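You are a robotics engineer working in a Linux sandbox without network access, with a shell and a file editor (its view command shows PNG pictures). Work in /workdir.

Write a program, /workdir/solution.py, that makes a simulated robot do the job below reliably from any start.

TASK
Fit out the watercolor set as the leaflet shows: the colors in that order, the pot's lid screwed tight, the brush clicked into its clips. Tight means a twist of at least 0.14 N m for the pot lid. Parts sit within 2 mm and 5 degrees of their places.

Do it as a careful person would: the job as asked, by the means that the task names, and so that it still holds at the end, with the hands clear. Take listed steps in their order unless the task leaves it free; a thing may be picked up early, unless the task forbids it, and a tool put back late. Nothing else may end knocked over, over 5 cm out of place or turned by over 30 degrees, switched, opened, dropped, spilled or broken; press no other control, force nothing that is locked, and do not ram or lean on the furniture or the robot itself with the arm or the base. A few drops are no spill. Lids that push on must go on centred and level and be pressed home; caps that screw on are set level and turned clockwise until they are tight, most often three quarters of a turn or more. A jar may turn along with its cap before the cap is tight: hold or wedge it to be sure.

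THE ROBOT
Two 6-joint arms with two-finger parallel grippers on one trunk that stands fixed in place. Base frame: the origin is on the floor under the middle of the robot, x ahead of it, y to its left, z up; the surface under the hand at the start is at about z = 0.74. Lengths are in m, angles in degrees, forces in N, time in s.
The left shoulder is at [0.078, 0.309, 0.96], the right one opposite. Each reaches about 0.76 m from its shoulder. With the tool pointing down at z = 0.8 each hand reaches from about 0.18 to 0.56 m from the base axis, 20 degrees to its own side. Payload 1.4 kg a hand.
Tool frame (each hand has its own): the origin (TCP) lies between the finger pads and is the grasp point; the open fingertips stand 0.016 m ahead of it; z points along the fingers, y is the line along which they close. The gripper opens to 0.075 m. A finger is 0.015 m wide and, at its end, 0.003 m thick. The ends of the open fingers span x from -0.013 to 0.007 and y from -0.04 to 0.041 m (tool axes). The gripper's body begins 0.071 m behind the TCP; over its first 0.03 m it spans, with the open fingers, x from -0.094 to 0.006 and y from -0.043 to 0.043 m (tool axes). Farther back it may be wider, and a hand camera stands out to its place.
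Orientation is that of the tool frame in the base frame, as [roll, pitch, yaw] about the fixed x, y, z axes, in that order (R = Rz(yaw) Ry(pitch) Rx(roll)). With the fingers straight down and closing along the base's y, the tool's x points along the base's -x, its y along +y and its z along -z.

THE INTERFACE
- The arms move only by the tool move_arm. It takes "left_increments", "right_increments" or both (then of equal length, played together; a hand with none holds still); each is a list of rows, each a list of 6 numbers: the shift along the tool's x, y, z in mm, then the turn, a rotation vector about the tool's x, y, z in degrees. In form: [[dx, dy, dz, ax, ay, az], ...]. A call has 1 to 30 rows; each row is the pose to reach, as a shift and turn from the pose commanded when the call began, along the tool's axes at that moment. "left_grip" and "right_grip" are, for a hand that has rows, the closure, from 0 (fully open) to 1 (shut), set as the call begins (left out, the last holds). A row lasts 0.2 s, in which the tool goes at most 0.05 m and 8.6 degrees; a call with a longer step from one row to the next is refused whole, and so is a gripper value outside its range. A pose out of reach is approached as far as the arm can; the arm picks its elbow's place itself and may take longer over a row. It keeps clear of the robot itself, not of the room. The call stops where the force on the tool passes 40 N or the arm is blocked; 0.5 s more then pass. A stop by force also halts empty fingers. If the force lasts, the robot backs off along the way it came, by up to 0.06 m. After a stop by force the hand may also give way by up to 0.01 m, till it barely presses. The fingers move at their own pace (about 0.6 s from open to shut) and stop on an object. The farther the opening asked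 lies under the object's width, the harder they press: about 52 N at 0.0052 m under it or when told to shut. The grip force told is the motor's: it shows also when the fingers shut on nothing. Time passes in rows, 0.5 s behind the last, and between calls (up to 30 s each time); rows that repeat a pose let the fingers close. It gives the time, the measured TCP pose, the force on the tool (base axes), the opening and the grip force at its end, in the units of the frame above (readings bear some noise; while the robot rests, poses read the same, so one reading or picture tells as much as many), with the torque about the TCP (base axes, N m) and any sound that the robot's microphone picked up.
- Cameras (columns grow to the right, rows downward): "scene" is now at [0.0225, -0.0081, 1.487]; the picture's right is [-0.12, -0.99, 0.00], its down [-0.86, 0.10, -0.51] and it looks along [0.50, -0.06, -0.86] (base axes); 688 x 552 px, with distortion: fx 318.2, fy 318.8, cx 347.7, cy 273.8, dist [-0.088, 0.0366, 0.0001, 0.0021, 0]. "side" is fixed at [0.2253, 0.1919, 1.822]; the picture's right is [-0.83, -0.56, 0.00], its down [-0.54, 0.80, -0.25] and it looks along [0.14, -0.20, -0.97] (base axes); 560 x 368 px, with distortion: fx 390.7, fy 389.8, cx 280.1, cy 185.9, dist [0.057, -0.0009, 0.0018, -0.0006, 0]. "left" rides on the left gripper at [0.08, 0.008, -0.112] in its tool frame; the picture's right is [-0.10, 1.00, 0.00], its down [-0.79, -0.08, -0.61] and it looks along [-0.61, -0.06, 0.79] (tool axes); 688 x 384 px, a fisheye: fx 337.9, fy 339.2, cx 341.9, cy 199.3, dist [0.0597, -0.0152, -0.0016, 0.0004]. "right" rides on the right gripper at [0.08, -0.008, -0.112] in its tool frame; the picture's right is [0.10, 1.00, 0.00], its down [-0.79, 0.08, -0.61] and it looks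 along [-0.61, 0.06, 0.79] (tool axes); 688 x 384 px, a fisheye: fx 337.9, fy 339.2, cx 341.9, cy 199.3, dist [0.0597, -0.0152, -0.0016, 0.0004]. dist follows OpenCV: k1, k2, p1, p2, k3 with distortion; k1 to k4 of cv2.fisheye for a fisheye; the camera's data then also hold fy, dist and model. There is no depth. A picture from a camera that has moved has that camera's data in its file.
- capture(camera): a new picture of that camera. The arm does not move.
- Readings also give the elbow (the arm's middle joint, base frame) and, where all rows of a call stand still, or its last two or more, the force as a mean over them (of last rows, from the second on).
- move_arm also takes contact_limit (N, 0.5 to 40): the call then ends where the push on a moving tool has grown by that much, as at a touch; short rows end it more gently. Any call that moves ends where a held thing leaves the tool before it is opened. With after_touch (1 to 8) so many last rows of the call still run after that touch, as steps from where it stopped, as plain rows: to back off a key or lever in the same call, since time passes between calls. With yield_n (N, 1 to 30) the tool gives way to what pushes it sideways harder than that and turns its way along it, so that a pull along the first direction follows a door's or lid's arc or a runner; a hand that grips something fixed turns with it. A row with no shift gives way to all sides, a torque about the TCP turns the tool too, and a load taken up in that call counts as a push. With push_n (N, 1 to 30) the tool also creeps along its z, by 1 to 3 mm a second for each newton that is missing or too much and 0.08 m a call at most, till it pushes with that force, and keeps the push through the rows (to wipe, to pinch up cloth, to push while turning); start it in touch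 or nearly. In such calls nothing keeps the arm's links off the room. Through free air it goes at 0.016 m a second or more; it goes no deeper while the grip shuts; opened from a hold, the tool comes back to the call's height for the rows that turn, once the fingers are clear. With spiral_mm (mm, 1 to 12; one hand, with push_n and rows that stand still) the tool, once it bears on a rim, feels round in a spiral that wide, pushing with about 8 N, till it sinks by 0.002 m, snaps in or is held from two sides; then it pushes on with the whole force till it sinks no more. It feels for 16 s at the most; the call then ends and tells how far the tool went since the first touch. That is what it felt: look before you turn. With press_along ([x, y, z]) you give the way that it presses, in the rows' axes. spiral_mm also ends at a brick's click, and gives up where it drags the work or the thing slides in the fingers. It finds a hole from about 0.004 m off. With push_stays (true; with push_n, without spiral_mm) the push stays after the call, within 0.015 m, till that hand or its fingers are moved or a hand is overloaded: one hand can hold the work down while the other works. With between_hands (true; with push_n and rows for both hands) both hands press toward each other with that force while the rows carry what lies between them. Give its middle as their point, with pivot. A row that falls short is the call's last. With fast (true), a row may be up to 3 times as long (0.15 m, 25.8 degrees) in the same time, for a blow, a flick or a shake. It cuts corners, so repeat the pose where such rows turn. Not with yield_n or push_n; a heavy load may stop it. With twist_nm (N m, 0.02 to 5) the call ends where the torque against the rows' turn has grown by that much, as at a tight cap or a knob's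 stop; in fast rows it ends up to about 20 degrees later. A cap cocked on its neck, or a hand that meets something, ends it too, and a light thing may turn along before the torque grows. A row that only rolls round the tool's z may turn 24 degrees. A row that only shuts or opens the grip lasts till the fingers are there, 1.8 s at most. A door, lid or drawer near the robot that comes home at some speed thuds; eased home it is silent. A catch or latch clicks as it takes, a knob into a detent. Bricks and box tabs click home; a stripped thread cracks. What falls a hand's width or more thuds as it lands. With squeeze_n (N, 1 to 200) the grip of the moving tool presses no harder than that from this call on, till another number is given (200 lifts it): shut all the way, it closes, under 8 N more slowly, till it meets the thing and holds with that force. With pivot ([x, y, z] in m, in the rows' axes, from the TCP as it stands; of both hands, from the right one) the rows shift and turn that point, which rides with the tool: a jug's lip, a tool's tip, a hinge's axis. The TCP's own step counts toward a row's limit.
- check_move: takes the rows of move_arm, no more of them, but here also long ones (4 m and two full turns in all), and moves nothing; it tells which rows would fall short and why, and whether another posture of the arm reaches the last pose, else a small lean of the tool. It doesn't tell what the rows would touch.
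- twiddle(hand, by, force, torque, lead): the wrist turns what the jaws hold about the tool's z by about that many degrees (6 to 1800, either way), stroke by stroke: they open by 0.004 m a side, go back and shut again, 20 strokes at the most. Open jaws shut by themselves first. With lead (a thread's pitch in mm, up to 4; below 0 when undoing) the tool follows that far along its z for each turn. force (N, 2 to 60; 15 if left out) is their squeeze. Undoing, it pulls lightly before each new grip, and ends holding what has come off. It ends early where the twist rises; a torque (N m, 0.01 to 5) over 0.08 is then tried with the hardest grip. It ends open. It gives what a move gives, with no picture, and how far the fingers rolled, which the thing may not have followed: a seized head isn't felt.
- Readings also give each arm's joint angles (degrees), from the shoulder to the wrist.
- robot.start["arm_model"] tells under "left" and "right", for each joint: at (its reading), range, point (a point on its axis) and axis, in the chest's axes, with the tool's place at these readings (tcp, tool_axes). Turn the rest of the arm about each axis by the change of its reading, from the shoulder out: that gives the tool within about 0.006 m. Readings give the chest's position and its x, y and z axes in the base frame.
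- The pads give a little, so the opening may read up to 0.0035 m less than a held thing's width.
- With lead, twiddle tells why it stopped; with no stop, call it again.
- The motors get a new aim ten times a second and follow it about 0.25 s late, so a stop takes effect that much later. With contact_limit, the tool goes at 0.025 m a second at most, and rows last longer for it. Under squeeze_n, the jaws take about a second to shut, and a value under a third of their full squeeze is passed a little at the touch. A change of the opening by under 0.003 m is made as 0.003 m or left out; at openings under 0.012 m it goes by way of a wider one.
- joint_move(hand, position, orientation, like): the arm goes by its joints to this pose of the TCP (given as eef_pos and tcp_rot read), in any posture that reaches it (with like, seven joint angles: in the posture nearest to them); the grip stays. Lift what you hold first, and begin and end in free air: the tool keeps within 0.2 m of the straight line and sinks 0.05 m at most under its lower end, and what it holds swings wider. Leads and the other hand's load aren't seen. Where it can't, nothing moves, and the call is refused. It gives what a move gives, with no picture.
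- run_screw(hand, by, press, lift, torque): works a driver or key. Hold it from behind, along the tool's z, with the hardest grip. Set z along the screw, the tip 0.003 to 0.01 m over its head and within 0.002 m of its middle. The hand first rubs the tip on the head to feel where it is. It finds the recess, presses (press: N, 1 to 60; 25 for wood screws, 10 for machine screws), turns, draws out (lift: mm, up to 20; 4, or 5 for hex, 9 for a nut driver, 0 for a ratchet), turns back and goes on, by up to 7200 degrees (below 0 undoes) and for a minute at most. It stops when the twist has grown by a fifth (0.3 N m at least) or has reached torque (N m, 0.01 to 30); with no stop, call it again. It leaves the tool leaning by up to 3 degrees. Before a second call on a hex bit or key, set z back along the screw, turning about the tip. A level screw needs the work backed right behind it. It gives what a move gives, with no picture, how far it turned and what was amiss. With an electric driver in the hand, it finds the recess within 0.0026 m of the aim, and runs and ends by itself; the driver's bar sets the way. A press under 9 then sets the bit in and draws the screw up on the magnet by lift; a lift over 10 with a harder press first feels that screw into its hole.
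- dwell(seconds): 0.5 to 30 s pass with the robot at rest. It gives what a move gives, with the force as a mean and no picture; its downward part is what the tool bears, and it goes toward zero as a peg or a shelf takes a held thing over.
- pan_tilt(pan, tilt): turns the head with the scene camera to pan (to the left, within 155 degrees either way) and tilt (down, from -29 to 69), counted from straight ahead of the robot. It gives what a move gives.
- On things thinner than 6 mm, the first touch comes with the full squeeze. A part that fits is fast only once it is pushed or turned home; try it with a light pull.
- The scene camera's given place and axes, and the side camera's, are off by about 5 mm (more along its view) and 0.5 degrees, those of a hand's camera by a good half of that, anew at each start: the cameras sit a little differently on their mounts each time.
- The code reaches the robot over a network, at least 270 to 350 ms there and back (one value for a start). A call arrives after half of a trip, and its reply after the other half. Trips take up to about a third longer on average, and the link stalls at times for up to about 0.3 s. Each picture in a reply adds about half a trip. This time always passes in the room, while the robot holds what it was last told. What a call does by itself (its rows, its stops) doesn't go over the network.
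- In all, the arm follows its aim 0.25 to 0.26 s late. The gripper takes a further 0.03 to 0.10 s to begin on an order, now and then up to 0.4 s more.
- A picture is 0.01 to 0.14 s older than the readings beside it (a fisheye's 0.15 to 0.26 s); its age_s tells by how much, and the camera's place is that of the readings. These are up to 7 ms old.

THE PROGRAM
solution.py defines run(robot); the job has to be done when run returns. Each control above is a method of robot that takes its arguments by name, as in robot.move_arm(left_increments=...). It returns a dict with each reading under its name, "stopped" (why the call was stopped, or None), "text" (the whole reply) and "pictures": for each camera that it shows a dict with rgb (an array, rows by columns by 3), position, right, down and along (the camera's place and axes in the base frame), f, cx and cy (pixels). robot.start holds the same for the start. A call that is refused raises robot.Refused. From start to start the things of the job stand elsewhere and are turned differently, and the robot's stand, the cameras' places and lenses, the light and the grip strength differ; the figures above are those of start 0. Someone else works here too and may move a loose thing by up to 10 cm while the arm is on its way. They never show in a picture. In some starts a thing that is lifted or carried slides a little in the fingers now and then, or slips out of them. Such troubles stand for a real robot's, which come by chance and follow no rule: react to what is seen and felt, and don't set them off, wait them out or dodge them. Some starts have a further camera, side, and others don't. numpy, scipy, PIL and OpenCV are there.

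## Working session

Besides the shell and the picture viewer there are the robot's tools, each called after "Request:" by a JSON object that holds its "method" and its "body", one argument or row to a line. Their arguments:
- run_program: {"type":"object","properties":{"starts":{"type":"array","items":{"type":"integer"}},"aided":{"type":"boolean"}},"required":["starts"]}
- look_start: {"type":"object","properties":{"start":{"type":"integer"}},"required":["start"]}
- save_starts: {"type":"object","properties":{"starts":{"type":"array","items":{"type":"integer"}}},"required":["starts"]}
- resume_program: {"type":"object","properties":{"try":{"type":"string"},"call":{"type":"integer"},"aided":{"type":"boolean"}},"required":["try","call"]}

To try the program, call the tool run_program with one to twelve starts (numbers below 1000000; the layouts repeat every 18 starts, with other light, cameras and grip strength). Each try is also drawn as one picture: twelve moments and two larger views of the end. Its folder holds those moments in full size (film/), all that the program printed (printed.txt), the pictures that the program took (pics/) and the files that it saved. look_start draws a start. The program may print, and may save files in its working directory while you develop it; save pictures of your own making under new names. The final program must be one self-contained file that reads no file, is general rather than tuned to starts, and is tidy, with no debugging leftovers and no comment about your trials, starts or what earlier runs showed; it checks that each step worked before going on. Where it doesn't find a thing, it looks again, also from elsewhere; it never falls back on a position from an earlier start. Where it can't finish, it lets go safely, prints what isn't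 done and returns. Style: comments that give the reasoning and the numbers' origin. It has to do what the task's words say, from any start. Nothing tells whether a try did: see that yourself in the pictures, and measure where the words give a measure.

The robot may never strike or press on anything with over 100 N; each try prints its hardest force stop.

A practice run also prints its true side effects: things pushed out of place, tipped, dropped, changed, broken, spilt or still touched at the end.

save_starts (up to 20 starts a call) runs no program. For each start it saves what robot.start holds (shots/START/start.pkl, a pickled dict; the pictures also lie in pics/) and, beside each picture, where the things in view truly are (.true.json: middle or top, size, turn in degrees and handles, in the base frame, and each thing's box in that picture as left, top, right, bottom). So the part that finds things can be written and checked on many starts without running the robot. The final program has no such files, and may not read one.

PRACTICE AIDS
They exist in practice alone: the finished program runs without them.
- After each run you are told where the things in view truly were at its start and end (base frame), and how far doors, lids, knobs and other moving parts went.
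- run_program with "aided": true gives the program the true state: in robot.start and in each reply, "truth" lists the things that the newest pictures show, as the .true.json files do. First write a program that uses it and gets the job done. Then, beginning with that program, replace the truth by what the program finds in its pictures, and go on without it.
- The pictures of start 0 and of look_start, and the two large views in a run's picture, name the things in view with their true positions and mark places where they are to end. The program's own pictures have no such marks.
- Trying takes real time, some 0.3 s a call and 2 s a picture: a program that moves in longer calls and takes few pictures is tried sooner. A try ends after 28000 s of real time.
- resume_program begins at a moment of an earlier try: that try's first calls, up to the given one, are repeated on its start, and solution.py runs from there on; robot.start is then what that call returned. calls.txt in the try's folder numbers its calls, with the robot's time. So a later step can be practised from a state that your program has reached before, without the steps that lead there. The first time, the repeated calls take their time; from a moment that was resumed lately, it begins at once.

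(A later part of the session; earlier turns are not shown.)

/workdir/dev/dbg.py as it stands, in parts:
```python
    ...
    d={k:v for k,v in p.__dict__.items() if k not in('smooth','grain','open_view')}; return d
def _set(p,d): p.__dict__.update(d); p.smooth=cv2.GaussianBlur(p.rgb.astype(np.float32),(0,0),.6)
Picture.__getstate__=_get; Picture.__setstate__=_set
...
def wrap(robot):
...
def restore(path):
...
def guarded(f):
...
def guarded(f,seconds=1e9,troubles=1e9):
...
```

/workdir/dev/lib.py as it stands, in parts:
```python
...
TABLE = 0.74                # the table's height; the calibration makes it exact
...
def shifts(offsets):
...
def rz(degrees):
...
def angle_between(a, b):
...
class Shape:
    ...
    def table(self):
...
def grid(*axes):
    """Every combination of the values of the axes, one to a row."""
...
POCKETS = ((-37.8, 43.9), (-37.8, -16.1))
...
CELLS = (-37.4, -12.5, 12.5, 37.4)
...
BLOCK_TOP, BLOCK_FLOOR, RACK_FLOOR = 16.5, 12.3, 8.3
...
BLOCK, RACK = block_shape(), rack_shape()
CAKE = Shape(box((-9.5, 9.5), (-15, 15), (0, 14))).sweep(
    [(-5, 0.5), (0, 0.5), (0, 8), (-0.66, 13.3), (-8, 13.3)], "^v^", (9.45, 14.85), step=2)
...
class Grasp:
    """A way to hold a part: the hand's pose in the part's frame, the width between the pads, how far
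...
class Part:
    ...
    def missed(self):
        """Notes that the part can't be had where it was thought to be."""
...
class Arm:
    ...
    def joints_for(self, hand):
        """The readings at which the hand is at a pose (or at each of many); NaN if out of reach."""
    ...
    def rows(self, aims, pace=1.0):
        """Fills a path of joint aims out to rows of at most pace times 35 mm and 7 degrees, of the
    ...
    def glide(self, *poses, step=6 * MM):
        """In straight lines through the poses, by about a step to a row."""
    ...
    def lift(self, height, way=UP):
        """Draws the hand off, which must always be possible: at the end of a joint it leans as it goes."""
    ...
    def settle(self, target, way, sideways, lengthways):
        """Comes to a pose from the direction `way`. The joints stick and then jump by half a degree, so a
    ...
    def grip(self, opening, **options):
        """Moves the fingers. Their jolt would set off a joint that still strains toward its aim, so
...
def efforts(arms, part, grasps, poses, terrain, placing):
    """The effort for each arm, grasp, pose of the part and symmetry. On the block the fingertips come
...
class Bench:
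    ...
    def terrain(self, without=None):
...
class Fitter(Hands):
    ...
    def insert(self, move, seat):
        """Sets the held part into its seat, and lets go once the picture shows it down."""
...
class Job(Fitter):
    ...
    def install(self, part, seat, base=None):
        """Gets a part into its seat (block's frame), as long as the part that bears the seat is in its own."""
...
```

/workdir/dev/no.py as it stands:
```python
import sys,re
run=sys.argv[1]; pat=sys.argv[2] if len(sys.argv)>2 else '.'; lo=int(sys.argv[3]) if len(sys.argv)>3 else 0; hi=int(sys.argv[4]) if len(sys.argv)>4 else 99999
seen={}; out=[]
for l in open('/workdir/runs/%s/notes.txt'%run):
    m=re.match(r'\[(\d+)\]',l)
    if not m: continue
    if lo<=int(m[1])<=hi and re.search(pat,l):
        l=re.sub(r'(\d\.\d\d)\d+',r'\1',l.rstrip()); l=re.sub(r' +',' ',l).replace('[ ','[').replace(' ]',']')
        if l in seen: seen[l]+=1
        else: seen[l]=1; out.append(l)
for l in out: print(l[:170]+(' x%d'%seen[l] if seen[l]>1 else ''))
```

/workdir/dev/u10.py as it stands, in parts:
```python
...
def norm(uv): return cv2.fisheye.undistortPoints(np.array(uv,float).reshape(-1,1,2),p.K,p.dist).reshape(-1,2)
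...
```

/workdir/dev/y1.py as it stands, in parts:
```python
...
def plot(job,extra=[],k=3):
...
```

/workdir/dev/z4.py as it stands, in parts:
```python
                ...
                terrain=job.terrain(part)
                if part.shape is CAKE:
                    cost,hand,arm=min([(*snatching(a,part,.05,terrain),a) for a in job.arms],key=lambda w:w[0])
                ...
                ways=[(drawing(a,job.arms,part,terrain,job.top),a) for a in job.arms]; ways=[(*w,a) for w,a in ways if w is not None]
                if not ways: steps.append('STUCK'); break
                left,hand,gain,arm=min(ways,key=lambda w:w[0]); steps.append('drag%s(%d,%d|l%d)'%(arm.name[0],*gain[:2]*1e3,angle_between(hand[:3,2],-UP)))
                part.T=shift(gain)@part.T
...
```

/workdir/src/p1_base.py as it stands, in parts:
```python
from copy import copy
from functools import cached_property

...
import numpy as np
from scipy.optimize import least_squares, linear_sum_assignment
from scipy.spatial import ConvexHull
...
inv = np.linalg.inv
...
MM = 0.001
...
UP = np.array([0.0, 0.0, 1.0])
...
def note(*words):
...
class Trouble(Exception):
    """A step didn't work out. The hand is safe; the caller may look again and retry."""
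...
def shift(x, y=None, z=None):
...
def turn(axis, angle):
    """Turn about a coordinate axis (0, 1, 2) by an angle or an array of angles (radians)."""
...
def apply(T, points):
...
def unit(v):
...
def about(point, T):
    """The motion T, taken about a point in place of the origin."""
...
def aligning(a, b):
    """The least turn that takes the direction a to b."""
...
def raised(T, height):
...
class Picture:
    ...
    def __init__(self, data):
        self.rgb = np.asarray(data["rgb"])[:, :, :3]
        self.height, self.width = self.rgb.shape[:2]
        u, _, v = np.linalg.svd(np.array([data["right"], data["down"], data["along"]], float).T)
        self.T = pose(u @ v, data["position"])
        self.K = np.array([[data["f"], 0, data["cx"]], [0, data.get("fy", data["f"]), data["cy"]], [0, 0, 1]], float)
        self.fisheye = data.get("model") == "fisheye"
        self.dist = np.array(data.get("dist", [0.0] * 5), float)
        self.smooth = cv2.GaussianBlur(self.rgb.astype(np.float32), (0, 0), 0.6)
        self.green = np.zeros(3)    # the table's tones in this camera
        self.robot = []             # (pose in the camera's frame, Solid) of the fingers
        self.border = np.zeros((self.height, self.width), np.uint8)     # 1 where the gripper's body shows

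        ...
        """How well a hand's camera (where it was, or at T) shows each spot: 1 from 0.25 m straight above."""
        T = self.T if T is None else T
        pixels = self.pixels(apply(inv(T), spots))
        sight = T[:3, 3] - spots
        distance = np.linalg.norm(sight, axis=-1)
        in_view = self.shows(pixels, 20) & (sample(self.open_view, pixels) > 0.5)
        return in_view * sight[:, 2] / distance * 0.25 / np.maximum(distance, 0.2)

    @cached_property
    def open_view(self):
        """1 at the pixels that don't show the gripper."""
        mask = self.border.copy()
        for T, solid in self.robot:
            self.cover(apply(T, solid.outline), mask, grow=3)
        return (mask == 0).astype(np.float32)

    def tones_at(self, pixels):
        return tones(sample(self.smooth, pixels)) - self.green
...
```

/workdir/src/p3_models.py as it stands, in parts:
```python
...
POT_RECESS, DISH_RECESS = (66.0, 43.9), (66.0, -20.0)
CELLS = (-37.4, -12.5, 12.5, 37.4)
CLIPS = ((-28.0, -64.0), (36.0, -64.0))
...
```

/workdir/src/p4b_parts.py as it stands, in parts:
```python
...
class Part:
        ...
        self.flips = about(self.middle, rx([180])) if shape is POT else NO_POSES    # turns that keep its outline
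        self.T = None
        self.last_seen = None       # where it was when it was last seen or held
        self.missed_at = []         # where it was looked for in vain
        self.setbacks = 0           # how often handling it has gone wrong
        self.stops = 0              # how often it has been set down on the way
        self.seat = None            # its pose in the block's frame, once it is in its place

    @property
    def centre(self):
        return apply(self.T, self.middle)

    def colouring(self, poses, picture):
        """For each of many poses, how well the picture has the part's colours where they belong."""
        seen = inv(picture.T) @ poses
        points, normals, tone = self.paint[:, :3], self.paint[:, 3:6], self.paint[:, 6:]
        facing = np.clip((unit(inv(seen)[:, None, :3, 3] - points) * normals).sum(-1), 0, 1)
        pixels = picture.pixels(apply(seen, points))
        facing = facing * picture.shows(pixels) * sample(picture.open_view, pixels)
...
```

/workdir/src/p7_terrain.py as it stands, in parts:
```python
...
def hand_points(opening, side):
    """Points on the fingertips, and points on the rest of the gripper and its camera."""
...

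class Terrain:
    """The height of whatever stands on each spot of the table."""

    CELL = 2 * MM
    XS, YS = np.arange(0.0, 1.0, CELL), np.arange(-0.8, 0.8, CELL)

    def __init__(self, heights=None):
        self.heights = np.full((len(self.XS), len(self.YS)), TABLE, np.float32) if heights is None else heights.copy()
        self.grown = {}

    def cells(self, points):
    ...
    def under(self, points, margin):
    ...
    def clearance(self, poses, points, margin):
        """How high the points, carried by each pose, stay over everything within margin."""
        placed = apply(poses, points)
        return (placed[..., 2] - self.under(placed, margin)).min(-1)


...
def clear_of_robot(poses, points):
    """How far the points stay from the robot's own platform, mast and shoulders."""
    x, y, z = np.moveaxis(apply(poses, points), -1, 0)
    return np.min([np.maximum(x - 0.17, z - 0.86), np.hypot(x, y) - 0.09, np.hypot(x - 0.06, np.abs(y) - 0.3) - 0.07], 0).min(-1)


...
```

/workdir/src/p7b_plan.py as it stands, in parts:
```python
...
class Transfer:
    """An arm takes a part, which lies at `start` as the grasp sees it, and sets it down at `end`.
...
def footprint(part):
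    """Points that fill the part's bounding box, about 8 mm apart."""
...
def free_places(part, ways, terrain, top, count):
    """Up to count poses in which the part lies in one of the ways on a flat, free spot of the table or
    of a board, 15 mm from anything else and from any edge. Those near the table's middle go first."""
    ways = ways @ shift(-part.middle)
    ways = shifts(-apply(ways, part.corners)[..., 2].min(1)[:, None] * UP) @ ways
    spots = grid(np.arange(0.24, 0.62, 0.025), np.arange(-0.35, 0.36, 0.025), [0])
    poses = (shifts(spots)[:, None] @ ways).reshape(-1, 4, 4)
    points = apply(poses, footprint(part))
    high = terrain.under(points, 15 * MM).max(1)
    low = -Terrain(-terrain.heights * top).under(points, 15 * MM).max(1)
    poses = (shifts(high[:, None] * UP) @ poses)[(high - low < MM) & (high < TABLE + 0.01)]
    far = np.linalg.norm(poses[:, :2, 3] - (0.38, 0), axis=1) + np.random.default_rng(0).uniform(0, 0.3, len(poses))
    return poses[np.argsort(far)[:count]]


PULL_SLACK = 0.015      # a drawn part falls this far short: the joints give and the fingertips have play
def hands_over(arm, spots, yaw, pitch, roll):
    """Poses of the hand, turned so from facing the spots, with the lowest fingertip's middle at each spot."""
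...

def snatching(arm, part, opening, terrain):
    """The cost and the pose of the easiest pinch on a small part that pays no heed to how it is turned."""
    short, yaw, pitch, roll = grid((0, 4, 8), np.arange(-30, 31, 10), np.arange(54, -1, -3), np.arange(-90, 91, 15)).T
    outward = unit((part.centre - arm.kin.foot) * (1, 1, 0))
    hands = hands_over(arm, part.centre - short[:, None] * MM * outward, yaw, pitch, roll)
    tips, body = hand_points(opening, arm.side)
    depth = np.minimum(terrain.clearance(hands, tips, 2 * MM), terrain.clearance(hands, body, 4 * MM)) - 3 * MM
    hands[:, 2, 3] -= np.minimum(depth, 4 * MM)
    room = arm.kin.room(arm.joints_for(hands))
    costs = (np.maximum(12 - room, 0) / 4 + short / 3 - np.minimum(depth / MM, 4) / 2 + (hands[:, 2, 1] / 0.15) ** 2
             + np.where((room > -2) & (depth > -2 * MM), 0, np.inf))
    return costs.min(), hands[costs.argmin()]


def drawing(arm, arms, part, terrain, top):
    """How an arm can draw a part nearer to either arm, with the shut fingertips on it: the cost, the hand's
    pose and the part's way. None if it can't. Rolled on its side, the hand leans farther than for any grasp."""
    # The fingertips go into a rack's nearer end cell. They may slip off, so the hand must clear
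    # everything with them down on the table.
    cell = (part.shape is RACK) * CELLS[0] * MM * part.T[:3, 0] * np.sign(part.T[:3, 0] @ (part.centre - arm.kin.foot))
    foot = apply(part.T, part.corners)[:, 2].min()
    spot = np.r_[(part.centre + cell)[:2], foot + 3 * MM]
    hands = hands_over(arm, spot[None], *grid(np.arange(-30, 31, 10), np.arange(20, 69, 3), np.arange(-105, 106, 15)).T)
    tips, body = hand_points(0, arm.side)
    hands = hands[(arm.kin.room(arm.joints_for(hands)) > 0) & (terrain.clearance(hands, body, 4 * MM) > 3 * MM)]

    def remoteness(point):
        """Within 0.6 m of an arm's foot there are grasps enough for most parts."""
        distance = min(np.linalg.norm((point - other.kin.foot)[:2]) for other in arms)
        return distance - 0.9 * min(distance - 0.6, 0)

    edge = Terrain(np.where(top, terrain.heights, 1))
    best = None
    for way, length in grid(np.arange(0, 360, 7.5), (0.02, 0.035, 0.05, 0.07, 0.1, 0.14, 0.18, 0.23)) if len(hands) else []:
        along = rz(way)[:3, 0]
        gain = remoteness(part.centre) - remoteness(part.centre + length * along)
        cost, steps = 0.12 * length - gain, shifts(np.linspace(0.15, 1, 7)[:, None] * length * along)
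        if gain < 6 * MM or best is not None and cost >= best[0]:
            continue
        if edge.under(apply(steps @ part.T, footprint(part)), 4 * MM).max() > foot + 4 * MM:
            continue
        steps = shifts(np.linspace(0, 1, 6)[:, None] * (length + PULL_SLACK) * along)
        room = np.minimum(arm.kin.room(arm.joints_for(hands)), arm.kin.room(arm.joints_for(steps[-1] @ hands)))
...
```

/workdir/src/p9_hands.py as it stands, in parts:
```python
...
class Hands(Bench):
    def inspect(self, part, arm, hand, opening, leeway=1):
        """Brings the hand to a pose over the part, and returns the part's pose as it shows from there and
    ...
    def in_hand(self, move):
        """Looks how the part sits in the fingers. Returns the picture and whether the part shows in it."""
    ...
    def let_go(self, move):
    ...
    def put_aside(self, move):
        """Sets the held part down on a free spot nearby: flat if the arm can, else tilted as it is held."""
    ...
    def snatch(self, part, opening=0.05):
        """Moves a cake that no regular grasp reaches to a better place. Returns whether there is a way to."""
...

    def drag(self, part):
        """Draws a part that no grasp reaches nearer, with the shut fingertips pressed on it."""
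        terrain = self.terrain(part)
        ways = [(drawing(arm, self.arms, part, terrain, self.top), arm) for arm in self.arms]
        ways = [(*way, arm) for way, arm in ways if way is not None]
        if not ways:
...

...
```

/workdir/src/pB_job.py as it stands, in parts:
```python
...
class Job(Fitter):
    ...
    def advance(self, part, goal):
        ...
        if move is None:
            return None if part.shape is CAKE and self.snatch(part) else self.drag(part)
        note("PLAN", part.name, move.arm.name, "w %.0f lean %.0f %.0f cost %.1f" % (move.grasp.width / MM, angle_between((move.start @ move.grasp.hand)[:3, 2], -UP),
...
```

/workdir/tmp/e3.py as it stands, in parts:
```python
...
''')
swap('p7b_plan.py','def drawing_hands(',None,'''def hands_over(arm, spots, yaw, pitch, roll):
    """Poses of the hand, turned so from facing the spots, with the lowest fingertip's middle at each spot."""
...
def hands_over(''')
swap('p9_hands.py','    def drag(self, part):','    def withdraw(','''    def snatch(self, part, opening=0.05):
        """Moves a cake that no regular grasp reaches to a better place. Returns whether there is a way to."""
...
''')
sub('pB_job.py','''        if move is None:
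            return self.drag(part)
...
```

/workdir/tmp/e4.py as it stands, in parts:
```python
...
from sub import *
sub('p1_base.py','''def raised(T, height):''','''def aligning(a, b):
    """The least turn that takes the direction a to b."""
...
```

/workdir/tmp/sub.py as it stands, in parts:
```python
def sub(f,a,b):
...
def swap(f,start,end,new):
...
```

View /workdir/tmp/a.png

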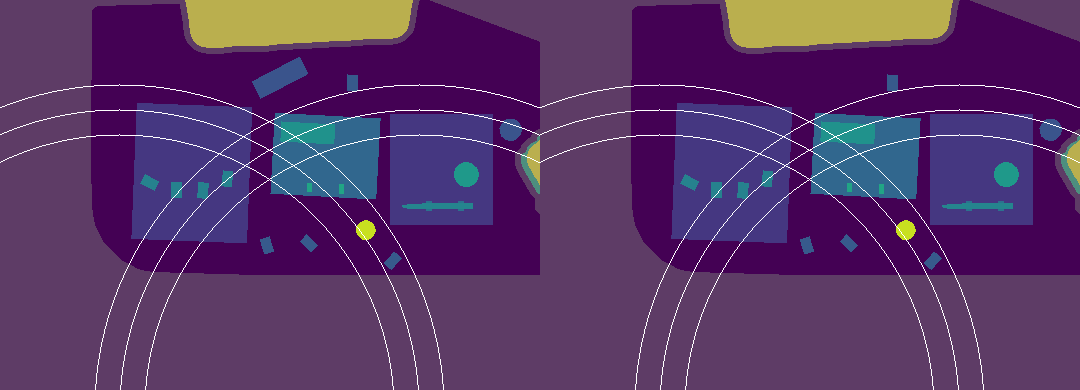

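```bash
cd /workdir; grep -n "\.smooth\|\.grain\|open_view" src/*.py dev/dbg.py dev/smoke.py | cut -c1-150; python - <<'EOF'
import sys; sys.path.insert(0,'tmp')
from sub import *
sub('p1_base.py','from functools import cached_property','from functools import cached_property, lru_cache')
sub('p1_base.py','least_squares, linear_sum_assignment','least_squares')
sub('p1_base.py','''        self.smooth = cv2.GaussianBlur(self.rgb.astype(np.float32), (0, 0), 0.6)
''','')
sub('p1_base.py','''        return (mask == 0).astype(np.float32)
''','''        return (mask == 0).astype(np.uint8)

    @property
    @lru_cache(8)       # a survey has 30 pictures, but only a few are worked on at a time
    def smooth(self):
        return cv2.GaussianBlur(self.rgb.astype(np.float32), (0, 0), 0.6)
''')
sub('p1_base.py','''    @cached_property
    def grain(self):''','''    @property
    @lru_cache(8)
    def grain(self):''')
sub('p7_terrain.py','''class Terrain:
''','''def least(measure, poses, points):
    """For each pose, the least that a measure comes to at the points it carries. In batches, to spare memory."""
    return np.concatenate([measure(apply(batch, points)).min(-1) for batch in np.array_split(poses, len(poses) // 300 + 1)])


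class Terrain:
''')
sub('p7_terrain.py','''        placed = apply(poses, points)
        return (placed[..., 2] - self.under(placed, margin)).min(-1)
''','''        return least(lambda placed: placed[..., 2] - self.under(placed, margin), poses, points)
''')
sub('p7_terrain.py','''    x, y, z = np.moveaxis(apply(poses, points), -1, 0)
    return np.min([np.maximum(x - 0.17, z - 0.86), np.hypot(x, y) - 0.09, np.hypot(x - 0.06, np.abs(y) - 0.3) - 0.07], 0).min(-1)
''','''    def gap(placed):
        x, y, z = np.moveaxis(placed, -1, 0)
        return np.min([np.maximum(x - 0.17, z - 0.86), np.hypot(x, y) - 0.09, np.hypot(x - 0.06, np.abs(y) - 0.3) - 0.07], 0)

    return least(gap, poses, points)
''')
sub('p7b_plan.py','''    points = apply(poses, footprint(part))
    high = terrain.under(points, 15 * MM).max(1)
    low = -Terrain(-terrain.heights * top).under(points, 15 * MM).max(1)
''','''    upturned = Terrain(-terrain.heights * top)
    high = -least(lambda points: -terrain.under(points, 15 * MM), poses, footprint(part))
    low = least(lambda points: -upturned.under(points, 15 * MM), poses, footprint(part))
''')
swap('p7b_plan.py','def snatching','def drawing','''def snatching(arm, part, opening, terrain):
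    """The cost and the pose of the easiest pinch that is not square to the part, so that the pads have to
    turn it. A cake is pinched as a whole, a rack by the wall between its middle cells."""
    short, yaw, pitch, roll = grid((0, 4, 8), np.arange(-30, 31, 10), np.arange(54, -1, -3), np.arange(-90, 91, 15)).T
    outward, rack = unit((part.centre - arm.kin.foot) * (1, 1, 0)), part.shape is RACK
    hands = hands_over(arm, part.centre + rack * 5 * MM * UP - short[:, None] * MM * outward, yaw, pitch, roll)
    tips, body = hand_points(opening, arm.side)
    depth = np.minimum(terrain.clearance(hands, tips, 2 * MM), terrain.clearance(hands, body, 4 * MM)) - 3 * MM
    hands[:, 2, 3] -= np.minimum(depth, 4 * MM)
    room, askew = arm.kin.room(arm.joints_for(hands)), rack * np.abs(hands[:, :3, 1] @ part.T[:3, 1])
    able = (room > -2) & (depth > (2 if rack else -2) * MM)
    if rack:        # both fingertips have to come down inside the cells
        able &= (short + CELLS[2] * askew < 8) & (np.abs(hands[:, 2, 1]) < 0.1)
    costs = np.maximum(12 - room, 0) / 4 + short / 3 - np.minimum(depth / MM, 4) / 2 + (hands[:, 2, 1] / 0.15) ** 2 + 3 * askew
    costs[~able] = np.inf
    return costs.min(), hands[costs.argmin()]


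''')
swap('p9_hands.py','    def snatch','    def drag','''    def snatch(self, part):
        """Moves a cake or a rack that no regular grasp reaches to a better place. Returns whether there is a way to."""
        opening = 0.022 if part.shape is RACK else 0.05
        ways = [(*snatching(arm, part, opening, self.terrain(part)), arm) for arm in self.arms]
        cost, hand, arm = min(ways, key=lambda way: way[0])
        if np.isinf(cost):
            return False
        planned = part.centre
        T = self.inspect(part, arm, raised(hand, 0.035), opening)
        hand = shift(apply(T, part.middle) - planned) @ hand
        arm.settle(hand, UP, 3 * MM, 2 * MM)
        arm.grip(0.0, squeeze_n=part.squeeze)
        note("snatch", arm.name, cost, arm.opening, np.degrees(arm.q))
        # The pads have turned it square and centred it. Their opening tells which of a cake's sides they hold.
        held = inv(arm.hand) @ T
        axis = held[:3, 0 if part.shape is RACK else np.abs(np.ptp(part.corners, axis=0) - arm.opening).argmin()]
        middle = apply(held, part.middle)
        held = shift(0, -middle[1], 0) @ about(middle, aligning(axis * np.sign(axis[1]), (0, 1, 0))) @ held
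        move = Transfer(part, arm, Grasp(inv(held), arm.opening / MM, 11, (7, 6), 0), T, None, False, cost)
        self.load, part.T = move, None
        arm.lift(0.02)
        # A rack's wall is too thin to show in the opening.
        if arm.opening < 0.01 and not self.in_hand(move)[1]:
            arm.glide(hand)
            self.let_go(move)
            part.T = T
            raise Trouble("the fingers don't get hold of the %s" % part.name)
        self.put_aside(move)
        return True

''')
sub('pB_job.py','return None if part.shape is CAKE and self.snatch(part) else self.drag(part)','return None if part.shape in (CAKE, RACK) and self.snatch(part) else self.drag(part)')
s=open('dev/dbg.py').read()
s=s.replace("def _set(p,d): p.__dict__.update(d); p.smooth=cv2.GaussianBlur(p.rgb.astype(np.float32),(0,0),.6)","def _set(p,d): p.__dict__.update(d)")
open('dev/dbg.py','w').write(s)
EOF
python build.py; OMP_NUM_THREADS=1 timeout 500 python dev/mem.py 035_start100 25 2>&1 | grep -v TRUE| head -60; sed -n 1,100p src/p4b_parts.py | grep -n "squeeze"
```

```text
src/p1_base.py:164:        self.smooth = cv2.GaussianBlur(self.rgb.astype(np.float32), (0, 0), 0.6)
src/p1_base.py:214:        in_view = self.shows(pixels, 20) & (sample(self.open_view, pixels) > 0.5)
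src/p1_base.py:218:    def open_view(self):
src/p1_base.py:226:        return tones(sample(self.smooth, pixels)) - self.green
src/p1_base.py:231:        light = np.log(cv2.GaussianBlur(self.smooth, (0, 0), 0.8) + 15)
src/p2_shape.py:163:    grain = cv2.GaussianBlur(picture.grain, (0, 0), blur) * picture.open_view[..., None]
src/p2_shape.py:208:    profile = sample(picture.smooth, pixels[:, None] + steps[:, None] * normal[:, None] + beside,
src/p4_find.py:25:    plan = tones(sample(picture.smooth, picture.project(grid(xs, ys, [TABLE + BLOCK_TOP * MM])))).reshape(len(xs), -1, 3)
src/p4_find.py:59:        picture.T, picture.robot, picture.open_view = lens, [], 1 - picture.border.astype(np.float32)
src/p4b_parts.py:76:        facing = facing * picture.shows(pixels) * sample(picture.open_view, pixels)
src/p4b_parts.py:244:    found = np.vstack([tones(sample(p.smooth, p.project(spots[p.worth(spots) > 0.3]))) for p in pictures])
src/p7_terrain.py:67:    plan = tones(sample(picture.smooth, picture.project(spots))).reshape(len(Terrain.XS), -1, 3)
dev/dbg.py:16:    d={k:v for k,v in p.__dict__.items() if k not in('smooth','grain','open_view')}; return d
dev/dbg.py:17:def _set(p,d): p.__dict__.update(d); p.smooth=cv2.GaussianBlur(p.rgb.astype(np.float32),(0,0),.6)
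2646 lines
import (92, 92)
log (126, 128)
furnishings 4 (152, 152) (163, 193) 0.2s
calibrate 24 (161, 163) (218, 218) 3.0s
map_table 83 (240, 240) (240, 288) 1.5s
locate 83 (240, 240) (273, 310) 18.9s
locate 238 (283, 283) (306, 334) 1.3s
meeting 465 (333, 333) (334, 407) 0.7s
(344, 344)
49:    def __init__(self, name, shape, paint, lying, grasps, spin_deg, squeeze=30):
51:        self.grasps, self.symmetries, self.squeeze = grasps, rz(np.arange(0, 360, spin_deg)), squeeze
```

```bash
cd /workdir; cat > solution.py <<'EOF'
import sys,glob; sys.path.insert(0,'/workdir/dev')
from dbg import *
def run(robot):
    def go():
        wrap(robot); job=restore('/workdir/runs/035_start91/ck_0120.pkl')
        job.install(job.racks[1],shift(np.r_[POCKETS[1],BLOCK_FLOOR]*MM))
    guarded(go,900,5)
EOF
cat > tmp/t1.py <<'EOF'
import sys; sys.path.insert(0,'/workdir/dev')
from dbg import *
job=restore('runs/035_start91/ck_0120.pkl'); part=job.racks[1]
for x,y,yaw in ((723,-21,118),(705,-60,125),(703,-77,134),(703,-77,145),(703,-91,134),(700,-60,100),(700,-60,160)):
    part.T=shift(x*MM,y*MM,TABLE)@rz(yaw)
    print(x,y,yaw,[(round(c,1),np.degrees(a.joints_for(h)).round()) if np.isfinite(c) else None for a in job.arms for c,h in [snatching(a,part,.022,job.terrain(part))]], efforts(job.arms, part, part.grasps, part.T[None], job.terrain(part), False).min())
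EOF
python tmp/t1.py
```

```text
723 -21 118 [None, None] inf
705 -60 125 [None, None] inf
703 -77 134 [None, (np.float64(2.7), array([19., 82., 30., 18., 89.,  2.]))] inf
703 -77 145 [None, (np.float64(3.2), array([19., 82., 30., 18., 89.,  2.]))] inf
703 -91 134 [None, (np.float64(1.3), array([17., 79., 36., 15., 89.,  2.]))] inf
700 -60 100 [None, (np.float64(2.9), array([20., 81., 32., 17., 89.,  2.]))] inf
700 -60 160 [None, None] inf
```

Request:
{"method": "resume_program", "body": {
  "try": "035_start91",
  "call": 120,
  "aided": true
}}

```text
start 91: the program ran to its end; ended at 525 s after 103 calls; force stops 0; side effects: none; picture: runs/036_start91/film.png
truly, at the start (base frame, m): paint set block middle [0.576, -0.112, 0.755], turned -93.0 degrees; pan rack middle [0.582, 0.155, 0.754], turned -92.0 degrees; pan rack middle [0.733, -0.022, 0.746], turned 118.0 degrees; watercolor cake middle [0.507, 0.132, 0.755], turned -95.0 degrees; watercolor cake middle [0.399, 0.006, 0.747], turned 107.0 degrees; watercolor cake middle [0.509, 0.184, 0.755], turned -89.0 degrees; watercolor cake middle [0.366, -0.245, 0.747], turned 49.0 degrees; watercolor cake middle [0.723, -0.166, 0.747], turned 89.0 degrees; watercolor cake middle [0.531, 0.083, 0.755], turned 83.0 degrees; watercolor cake middle [0.524, 0.24, 0.755], turned -27.0 degrees; watercolor cake middle [0.401, -0.079, 0.747], turned -43.0 degrees; water pot middle [0.428, -0.192, 0.763], turned 63.0 degrees; mixing dish middle [0.538, -0.394, 0.757], turned 83.0 degrees; pot lid middle [0.628, -0.482, 0.746], turned 47.0 degrees; travel brush middle [0.475, -0.335, 0.761], turned -90.0 degrees; brush and pot board middle [0.55, -0.345, 0.751], turned -90.0 degrees
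truly, at the end (base frame, m): paint set block middle [0.576, -0.112, 0.755], turned -93.0 degrees; pan rack middle [0.622, -0.076, 0.759], turned -93.0 degrees; pan rack middle [0.562, -0.073, 0.759], turned -94.0 degrees; watercolor cake middle [0.507, 0.132, 0.755], turned -95.0 degrees; watercolor cake middle [0.399, 0.006, 0.747], turned 107.0 degrees; watercolor cake middle [0.509, 0.184, 0.755], turned -89.0 degrees; watercolor cake middle [0.366, -0.245, 0.747], turned 49.0 degrees; watercolor cake middle [0.723, -0.166, 0.747], turned 89.0 degrees; watercolor cake middle [0.531, 0.083, 0.755], turned 83.0 degrees; watercolor cake middle [0.524, 0.24, 0.755], turned -27.0 degrees; watercolor cake middle [0.401, -0.079, 0.747], turned -43.0 degrees; water pot middle [0.428, -0.192, 0.763], turned 63.0 degrees; mixing dish middle [0.538, -0.394, 0.757], turned 83.0 degrees; pot lid middle [0.628, -0.482, 0.746], turned 47.0 degrees; travel brush middle [0.475, -0.335, 0.761], turned -90.0 degrees; pan board middle [0.542, 0.157, 0.744], turned -92.0 degrees
```

```bash
cd /workdir; python dev/no.py 036_start91 "." 0 400 | grep -v "sight\|settle" | cut -c1-170
```

```text
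[120] MARK rack real 245 clock None
[128] inspect rack merit 0.75 0.60 [-1.6 0.4 -0.8 -0. -0. 0.] foot 739.2
[128] drag left [-25. -43.3 0.] [23.1 83.6 32.3 10.9 73.1 -59.3]
[132] pulled [-20. -41.5 -2.3] [-0.2, 3.3, 3.9]
[137] inspect rack merit 0.58 0.45 [18.1 -20.6 -0.3 -0. -0. 8.9] foot 739.7
[145] inspect rack merit 0.82 0.72 [-10.2 1.3 -0.7 -0. -0. -0.3] foot 739.3
[145] TROUBLE the rack lies otherwise than was thought
[149] inspect rack merit 0.81 0.66 [0.2 -0.3 -0.2 0. 0. 0.] foot 739.8
[149] drag right [-9.1 -33.8 0.] [23.7 81. 35.2 23. 102.1 107.9]
[154] pulled [-12.7 -35.1 -3.8] [6.4, 3.4, 1.4]
[159] inspect rack merit 0.81 0.69 [4.9 -4.7 -0.8 -0. 0. 6.5] foot 739.2
[164] inspect rack merit 0.77 0.66 [0.3 -2.9 -4.1 -0. -0. 0.1] foot 735.9
[164] drag right [-0. -20. 0.] [22.2 78. 38.4 22.9 76.5 -72.5]
[167] pulled [1.7 -18.2 0.5] [4.6, 3.2, 2.9]
[172] inspect rack merit 0.76 0.66 [4.1 -5.1 -3.8 -0. 0. 0.8] foot 736.2
[172] TROUBLE the rack is out of reach
[181] locate rack 0.62 [708.7 -90.2 746.5]
[186] inspect rack merit 0.77 0.58 [0.3 1. -1. 0. 0. 0.] foot 739.0
[190] snatch right 3.47 0.00 [15.5 81.5 31.3 18.2 80.1 -5.8]
[192] in hand 0.64 0.54 [-0.2 -0. 0. 0.1 -0. -0.4]
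[195] in hand 0.59 0.46 [-0.3 0.2 0.3 -0.1 1. -0.]
[199] PLAN rack right w 38 lean 30 30 cost 3.8 last
[204] inspect rack merit 0.74 0.76 [0.5 -2. -1.4 -0. 0. -0.3] foot 746.6
[207] closed 37.8 of 38 [-0.4 -0.1 -1.1 0. -0. 0.3]
[208] in hand 0.64 0.71 [0.2 -0.1 0. 0. -1.1 0.1]
[208] bite off -0.8 [-0.5 0.6 0.8]
[209] costs [2.2 3.6 99. 1.4 4.9 7. 4.8 4.9]
[209] insert (-1, -1) 1
[213] in hand 0.68 0.72 [0.1 -0.1 0. 0. -0.6 -0.1]
[215] level [-0. -0.3 0.4 0.3 -0.1 -0.2] [-4.2, -0.2, 2.1]
[216] in hand 0.59 0.70 [0.1 -0.1 0. -0.2 -0.7 0.1]
[216] set [-0.1 0.1 0.8] tilt 1
[216] TRUE rack [-0.4 0.1 1.2] tilt 1 yaw -1.0 [0.75, 0.76]
[223] JUDGE rack seated 0.78/0.68 wrong 0 0.50 free 0.77/0.67 [0.2 0. 0.2 -1. -0. -0.5] [0.4 -0. 0.5 -0.7 -0.1 -0.5]
[223] TRUE rack [-0.4 0.1 0.2] tilt 0 yaw -1.0 [0.75, 0.76]
[223] END real 579
```

```bash
cd /workdir; python - <<'EOF'
import sys; sys.path.insert(0,'tmp')
from sub import *
sub('p7b_plan.py','''    turn it. A cake is pinched as a whole, a rack by the wall between its middle cells."""
    short, yaw, pitch, roll = grid((0, 4, 8), np.arange(-30, 31, 10), np.arange(54, -1, -3), np.arange(-90, 91, 15)).T
    outward, rack = unit((part.centre - arm.kin.foot) * (1, 1, 0)), part.shape is RACK
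    hands = hands_over(arm, part.centre + rack * 5 * MM * UP - short[:, None] * MM * outward, yaw, pitch, roll)
''','''    turn it. A cake is pinched as a whole, a rack by a wall between its cells."""
    outward, rack = unit((part.centre - arm.kin.foot) * (1, 1, 0)), part.shape is RACK
    wall, short, yaw, pitch, roll = grid(WALLS if rack else [0], (0, 4, 8), np.arange(-30, 31, 10),
                                         np.arange(54, -1, -3), np.arange(-90, 91, 15)).T
    spots = part.centre + (np.outer(wall, part.T[:3, 0]) - np.outer(short, outward) + rack * 5 * UP) * MM
    hands = hands_over(arm, spots, yaw, pitch, roll)
''')
sub('p7b_plan.py','''    costs = np.maximum(12 - room, 0) / 4 + short / 3 - np.minimum(depth / MM, 4) / 2 + (hands[:, 2, 1] / 0.15) ** 2 + 3 * askew
''','''    costs = (np.maximum(12 - room, 0) / 4 + short / 3 + np.abs(wall) / 25 + 3 * askew
             - np.minimum(depth / MM, 4) / 2 + (hands[:, 2, 1] / 0.15) ** 2)
''')
sub('p3_models.py','CELLS = (-37.4, -12.5, 12.5, 37.4)','CELLS, WALLS = (-37.4, -12.5, 12.5, 37.4), (-25.0, 0.0, 25.0)')
sub('p9_hands.py','''        held = inv(arm.hand) @ T
        axis = held[:3, 0 if part.shape is RACK else np.abs(np.ptp(part.corners, axis=0) - arm.opening).argmin()]
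        middle = apply(held, part.middle)
        held = shift(0, -middle[1], 0) @ about(middle, aligning(axis * np.sign(axis[1]), (0, 1, 0))) @ held
''','''        held, rack = inv(arm.hand) @ T, part.shape is RACK
        axis = held[:3, 0 if rack else np.abs(np.ptp(part.corners, axis=0) - arm.opening).argmin()]
        pinched = min(apply(held, part.middle + grid(WALLS if rack else [0], [0], [0]) * MM), key=lambda point: abs(point[1]))
        held = shift(0, -pinched[1], 0) @ about(pinched, aligning(axis * np.sign(axis[1]), (0, 1, 0))) @ held
''')
sub('p7b_plan.py','''def drawing(arm, arms, part, terrain, top):
    """How an arm can draw a part nearer to either arm, with the shut fingertips on it: the cost, the hand's
    pose and the part's way. None if it can't. Rolled on its side, the hand leans farther than for any grasp."""
    # The fingertips go into a rack's nearer end cell. They may slip off, so the hand must clear
    # everything with them down on the table.
    cell = (part.shape is RACK) * CELLS[0] * MM * part.T[:3, 0] * np.sign(part.T[:3, 0] @ (part.centre - arm.kin.foot))
    foot = apply(part.T, part.corners)[:, 2].min()
    spot = np.r_[(part.centre + cell)[:2], foot + 3 * MM]
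''','''def drawing(arm, arms, part, lever, terrain, top):
    """How an arm can draw a part nearer to either arm, with the shut fingertips on it at a lever from its middle:
    the cost, the hand's pose and the part's way. None if it can't. Rolled on its side, the hand leans farther
    than for any grasp."""
    # The fingertips may slip off, so the hand must clear everything with them down on the table.
    foot = apply(part.T, part.corners)[:, 2].min()
    spot = np.r_[(part.centre + lever)[:2], foot + 3 * MM]
''')
sub('p7b_plan.py','''        cost, steps = 0.12 * length - gain, shifts(np.linspace(0.15, 1, 7)[:, None] * length * along)
''','''        # Drawn off its middle the part turns, and all the more if it is pushed from behind.
        cost = 0.12 * length - gain + 0.2 * (np.linalg.norm(lever) - lever @ along)
        steps = shifts(np.linspace(0.15, 1, 7)[:, None] * length * along)
''')
sub('p9_hands.py','''        ways = [(drawing(arm, self.arms, part, terrain, self.top), arm) for arm in self.arms]
''','''        levers = np.outer(CELLS if part.shape is RACK else [0], part.T[:3, 0]) * MM
        ways = [(drawing(arm, self.arms, part, lever, terrain, self.top), arm) for arm in self.arms for lever in levers]
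''')
s=open('dev/z4.py').read()
a=s.index("                if part.shape is CAKE:"); b=s.index("                if not ways")
s=s[:a]+'''                if part.shape in (CAKE,RACK):
                    rack=part.shape is RACK
                    cost,hand,arm=min([(*snatching(a,part,.022 if rack else .05,terrain),a) for a in job.arms],key=lambda w:w[0])
                    if np.isfinite(cost):
                        held=inv(hand)@part.T; kk=0 if rack else np.abs(held[1,:2]).argmax(); axis=held[:3,kk]
                        middle=min(apply(held, part.middle + grid(WALLS if rack else [0], [0], [0]) * MM), key=lambda point: abs(point[1]))
                        held=shift(0,-middle[1],0)@about(middle,aligning(axis*np.sign(axis[1]),(0,1,0)))@held
                        move=Transfer(part,arm,Grasp(inv(held),0 if rack else (19,30)[kk],11,(7,6),0),part.T,None,False,cost)
                        part.T=None; job.lay=lambda m:None; arm.q=arm.joints_for(raised(hand,.02))
                        try: job.put_aside(move)
                        except Trouble as t: steps.append(str(t)); break
                        part.T=move.end; steps.append('snatch%s:%.1f(l%d)->(%d,%d,up%.1f)'%(arm.name[0],cost,angle_between(hand[:3,2],-UP),*move.end[:2,3]*1e3,move.end[2,2])); continue
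                ways=[(drawing(a,job.arms,part,c*MM*part.T[:3,0],terrain,job.top),(a,c)) for a in job.arms for c in (CELLS if part.shape is RACK else [0])]; ways=[(*w,a) for w,a in ways if w is not None]
'''+s[b:]
s=s.replace("left,hand,gain,arm=min(ways,key=lambda w:w[0]); steps.append('drag%s(%d,%d|l%d)'%(arm.name[0],","left,hand,gain,(arm,c)=min(ways,key=lambda w:w[0]); steps.append('drag%s%+d(%d,%d|l%d)'%(arm.name[0],c,")
open('dev/z4.py','w').write(s)
EOF
python build.py; export OMP_NUM_THREADS=1; (python dev/z4.py 035_start91 028_start55 028_start73 027_start37 > tmp/o1.txt 2>&1 &  python dev/z4.py 023_start2 023_start13 028_start67 028_start85 027_start49 > tmp/o2.txt 2>&1; wait); cat tmp/o1.txt tmp/o2.txt | cut -c1-420
```

```text
2651 lines
035_start91 1 48s rack dragl+12(-35,0|l56) STUCK; purple r19:11
028_start55 1 49s rack dragl+37(-26,-64|l50) r53:11; purple r19:11
028_start73 1 48s rack dragl+12(-35,0|l56) STUCK; purple r19:11
027_start37 1 37s rack dragl+37(-26,-64|l56) r53:11; purple r19:11
023_start2 2 47s brown snatchl:-2.0(l51)->(440,75,up1.0) r30:1
023_start13 13 37s rack dragl+12(-39,30|l47) l53:11; orange l19:10
028_start67 13 42s rack dragl+12(-42,55|l47) l53:9
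028_start85 13 35s rack dragr-37(-36,-135|l47) r53:13
027_start49 13 28s rack dragr-37(-36,-135|l47) r53:12
```

```bash
cd /workdir; python - <<'EOF'
import sys; sys.path.insert(0,'tmp')
from sub import *
swap('p7b_plan.py','def drawing',None,'''def pulls(arms, part, terrain, top):
    """The straight, free ways along which a part comes nearer to either arm, and what each costs.
    Within 0.6 m of an arm's foot there are grasps enough for most parts; farther out it takes a lucky turn."""
    bearing, length = grid(np.arange(0, 360, 7.5), (0, 0.02, 0.035, 0.05, 0.07, 0.1, 0.14, 0.18, 0.23)).T
    ways = rz(bearing)[:, :3, 0] * length[:, None]
    distance = np.min([np.linalg.norm((part.centre + ways - arm.kin.foot)[:, :2], axis=1) for arm in arms], 0)
    remoteness = distance - 0.9 * np.minimum(distance - 0.6, 0)
    edge, foot = Terrain(np.where(top, terrain.heights, 1)), apply(part.T, part.corners)[:, 2].min()
    high = [-least(lambda points: -edge.under(points, 4 * MM), shifts(share * ways) @ part.T, footprint(part))
            for share in np.linspace(0.15, 1, 7)]
    good = (remoteness < remoteness[0] - 6 * MM) & (np.max(high, 0) < foot + 4 * MM)
    if not good.any():
        return ways[good], length[good]
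    taking = efforts(arms, part, part.grasps, shifts(ways[good]) @ part.T, terrain, False).min((0, 1, 3))
    return ways[good], (0.12 * length + remoteness)[good] + np.minimum(taking, 20) * 2 * MM


def drawing(arm, part, lever, ways, costs, terrain):
    """The cheapest of the pulls that an arm can make with its shut fingertips on the part, at a lever from its
    middle: the cost, the hand's pose and the way. Rolled on its side, the hand leans farther than for any grasp."""
    # The fingertips may slip off, so the hand must clear everything with them down on the table.
    spot = np.r_[(part.centre + lever)[:2], apply(part.T, part.corners)[:, 2].min() + 3 * MM]
    hands = hands_over(arm, spot[None], *grid(np.arange(-30, 31, 10), np.arange(20, 69, 3), np.arange(-105, 106, 15)).T)
    tips, body = hand_points(0, arm.side)
    hands = hands[(arm.kin.room(arm.joints_for(hands)) > 0) & (terrain.clearance(hands, body, 4 * MM) > 3 * MM)]
    # Drawn off its middle the part turns, and all the more if it is pushed from behind.
    costs = costs + 0.2 * (np.linalg.norm(lever) - unit(ways) @ lever)
    for i in np.argsort(costs) if len(hands) else []:
        steps = shifts(np.linspace(0, 1, 6)[:, None] * (ways[i] + PULL_SLACK * unit(ways[i])))
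        room = np.minimum(arm.kin.room(arm.joints_for(hands)), arm.kin.room(arm.joints_for(steps[-1] @ hands)))
        clear = np.min([terrain.clearance(step @ hands, body, 4 * MM) for step in steps], 0) - 3 * MM
        free = np.min([terrain.clearance(step @ hands, tips, 2 * MM) for step in steps], 0) > 0
        ease = np.minimum(room, clear / MM) * free
        if ease.max() > 0:
            return costs[i], hands[ease.argmax()], ways[i]
    return np.inf, None, None
''')
sub('p9_hands.py','''        ways = [(drawing(arm, self.arms, part, lever, terrain, self.top), arm) for arm in self.arms for lever in levers]
        ways = [(*way, arm) for way, arm in ways if way is not None]
        if not ways:
            part.missed()
            raise Trouble("the %s is out of reach" % part.name)
        _, hand, way, arm = min(ways, key=lambda way: way[0])
''','''        ways, costs = pulls(self.arms, part, terrain, self.top)
        options = [(*drawing(arm, part, lever, ways, costs, terrain), arm) for arm in self.arms for lever in levers]
        cost, hand, way, arm = min(options, key=lambda option: option[0])
        if np.isinf(cost):
            part.missed()
            raise Trouble("the %s is out of reach" % part.name)
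''')
s=open('dev/z4.py').read()
s=s.replace("ways=[(drawing(a,job.arms,part,c*MM*part.T[:3,0],terrain,job.top),(a,c))","pp=pulls(job.arms,part,terrain,job.top); ways=[(drawing(a,part,c*MM*part.T[:3,0],*pp,terrain),(a,c))").replace("for w,a in ways if w is not None]","for w,a in ways if np.isfinite(w[0])]")
open('dev/z4.py','w').write(s)
EOF
grep -n "def unit" -A3 src/p1_base.py; python build.py; export OMP_NUM_THREADS=1; (python dev/z4.py 035_start91 028_start55 028_start73 027_start37 023_start12 > tmp/o1.txt 2>&1 &  python dev/z4.py 023_start2 023_start13 028_start67 028_start85 027_start49 > tmp/o2.txt 2>&1; wait); cat tmp/o1.txt tmp/o2.txt | cut -c1-420
```

```text
110:def unit(v):
111-    return v / (np.linalg.norm(v, axis=-1, keepdims=True) + 1e-12)
112-
113-
2651 lines
035_start91 1 39s rack dragl+12(-35,0|l56) STUCK; purple r19:11
028_start55 1 39s rack dragl+37(-26,-64|l50) r53:11; purple r19:11
028_start73 1 42s rack dragl+12(-35,0|l56) STUCK; purple r19:11
027_start37 1 41s rack dragl+37(-26,-64|l56) r53:11; purple r19:11
023_start12 12 31s pink snatchl:-2.0(l51)->(515,75,up1.0) l30:3; purple snatchr:0.5(l48)->(490,75,up1.0) r30:2
023_start2 2 37s brown snatchl:-2.0(l51)->(440,75,up1.0) r30:1
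023_start13 13 29s rack dragr-37(-36,-135|l47) r53:12; orange l19:10
028_start67 13 35s rack dragl+12(-42,55|l47) l53:9
028_start85 13 34s rack dragr-37(-36,-135|l47) r53:13
027_start49 13 30s rack dragr-37(-36,-135|l47) r53:12
```

```bash
cd /workdir; cat > tmp/t1.py <<'EOF'
import sys; sys.path.insert(0,'/workdir/dev')
from y1 import *
job=restore('runs/035_start91/ck_0120.pkl'); part=job.racks[1]; terrain=job.terrain(part)
print(part.centre*1e3, job.block[:3,3]*1e3, job.rows[1][0].centre*1e3)
ways,costs=pulls(job.arms,part,terrain,job.top)
taking=efforts(job.arms, part, part.grasps, shifts(ways) @ part.T, terrain, False).min((0, 1, 3))
for i in np.argsort(costs)[:40]:
    f=[(a.name[0],c) for a in job.arms for c in CELLS if np.isfinite(drawing(a,part,c*MM*part.T[:3,0],ways[i:i+1],costs[i:i+1],terrain)[0])]
    p=copy(part); p.T=shift(ways[i])@part.T
    print((ways[i]*1e3)[:2].round(),'%.3f'%costs[i],'take %.1f'%taking[i],'snatch %.1f'%min(snatching(a,p,.022,terrain)[0] for a in job.arms),f)
cv2.imwrite('tmp/a.png',plot(job,k=2)[:400,200:900])
EOF
python tmp/t1.py
```

```text
[723.4 -21.2 746.5] [ 566.7 -112.1  740. ] [ 713.8 -165.9  747. ]
[-27. -65.] 0.694 take 6.9 snatch -0.7 []
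[-25. -43.] 0.726 take inf snatch 1.7 [('l', 37.4)]
[-18. -68.] 0.727 take inf snatch 1.2 []
[-32. -13.] 0.729 take inf snatch 2.9 [('l', 37.4)]
[-30. -18.] 0.729 take inf snatch 3.1 [('l', 37.4)]
[-34.  -9.] 0.729 take inf snatch 3.0 [('l', 37.4)]
[-28. -21.] 0.730 take inf snatch 3.7 []
[-35.  -5.] 0.730 take inf snatch 3.9 [('l', 37.4)]
[-19. -46.] 0.731 take inf snatch 3.3 [('l', 37.4)]
[-25. -25.] 0.732 take inf snatch inf [('l', 37.4)]
[-35.   0.] 0.732 take inf snatch inf [('l', 12.5), ('l', 37.4)]
[-21. -28.] 0.734 take inf snatch inf [('l', 37.4)]
[-35.   5.] 0.734 take inf snatch 3.9 [('l', 12.5), ('l', 37.4)]
[ -9. -69.] 0.735 take inf snatch 3.8 []
[-13. -48.] 0.736 take inf snatch inf [('l', 37.4)]
[-18. -30.] 0.736 take inf snatch inf [('l', 37.4)]
[  0. 230.] 0.737 take inf snatch -1.2 [('l', 12.5), ('l', 37.4)]
[-13. -32.] 0.739 take inf snatch inf [('l', 37.4)]
[  0. 180.] 0.740 take inf snatch -0.5 [('l', 12.5), ('l', 37.4)]
[ -7. -50.] 0.742 take inf snatch inf []
[-18.  -8.] 0.742 take inf snatch inf [('l', 37.4)]
[-17. -10.] 0.742 take inf snatch inf [('l', 37.4)]
[-19.  -5.] 0.742 take inf snatch inf [('l', 12.5), ('l', 37.4)]
[-16. -12.] 0.743 take inf snatch inf [('l', 37.4)]
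[-20.  -3.] 0.743 take inf snatch inf [('l', 12.5), ('l', 37.4)]
[ -9. -34.] 0.743 take inf snatch inf [('l', 37.4)]
[-14. -14.] 0.744 take inf snatch inf [('l', 37.4)]
[-20.   0.] 0.744 take inf snatch inf [('l', 12.5), ('l', 37.4)]
[ -0. -70.] 0.744 take inf snatch inf []
[  0. 140.] 0.745 take inf snatch 0.2 [('l', 12.5), ('l', 37.4)]
[-12. -16.] 0.745 take inf snatch inf [('l', 12.5), ('l', 37.4)]
[-20.   3.] 0.745 take inf snatch inf [('l', 12.5), ('l', 37.4)]
[-10. -17.] 0.746 take inf snatch inf [('l', 12.5), ('l', 37.4)]
[-19.   5.] 0.746 take inf snatch inf [('l', 12.5), ('l', 37.4)]
[ -5. -35.] 0.747 take inf snatch inf [('l', 37.4)]
[ -0. -50.] 0.748 take inf snatch inf []
[ -8. -18.] 0.748 take inf snatch inf [('l', 12.5), ('l', 37.4)]
[-18.   8.] 0.748 take inf snatch inf [('l', 12.5), ('l', 37.4)]
[-9. 69.] 0.749 take inf snatch 1.7 [('l', 12.5), ('l', 37.4)]
[ -5. -19.] 0.750 take inf snatch inf [('l', 37.4)]
```

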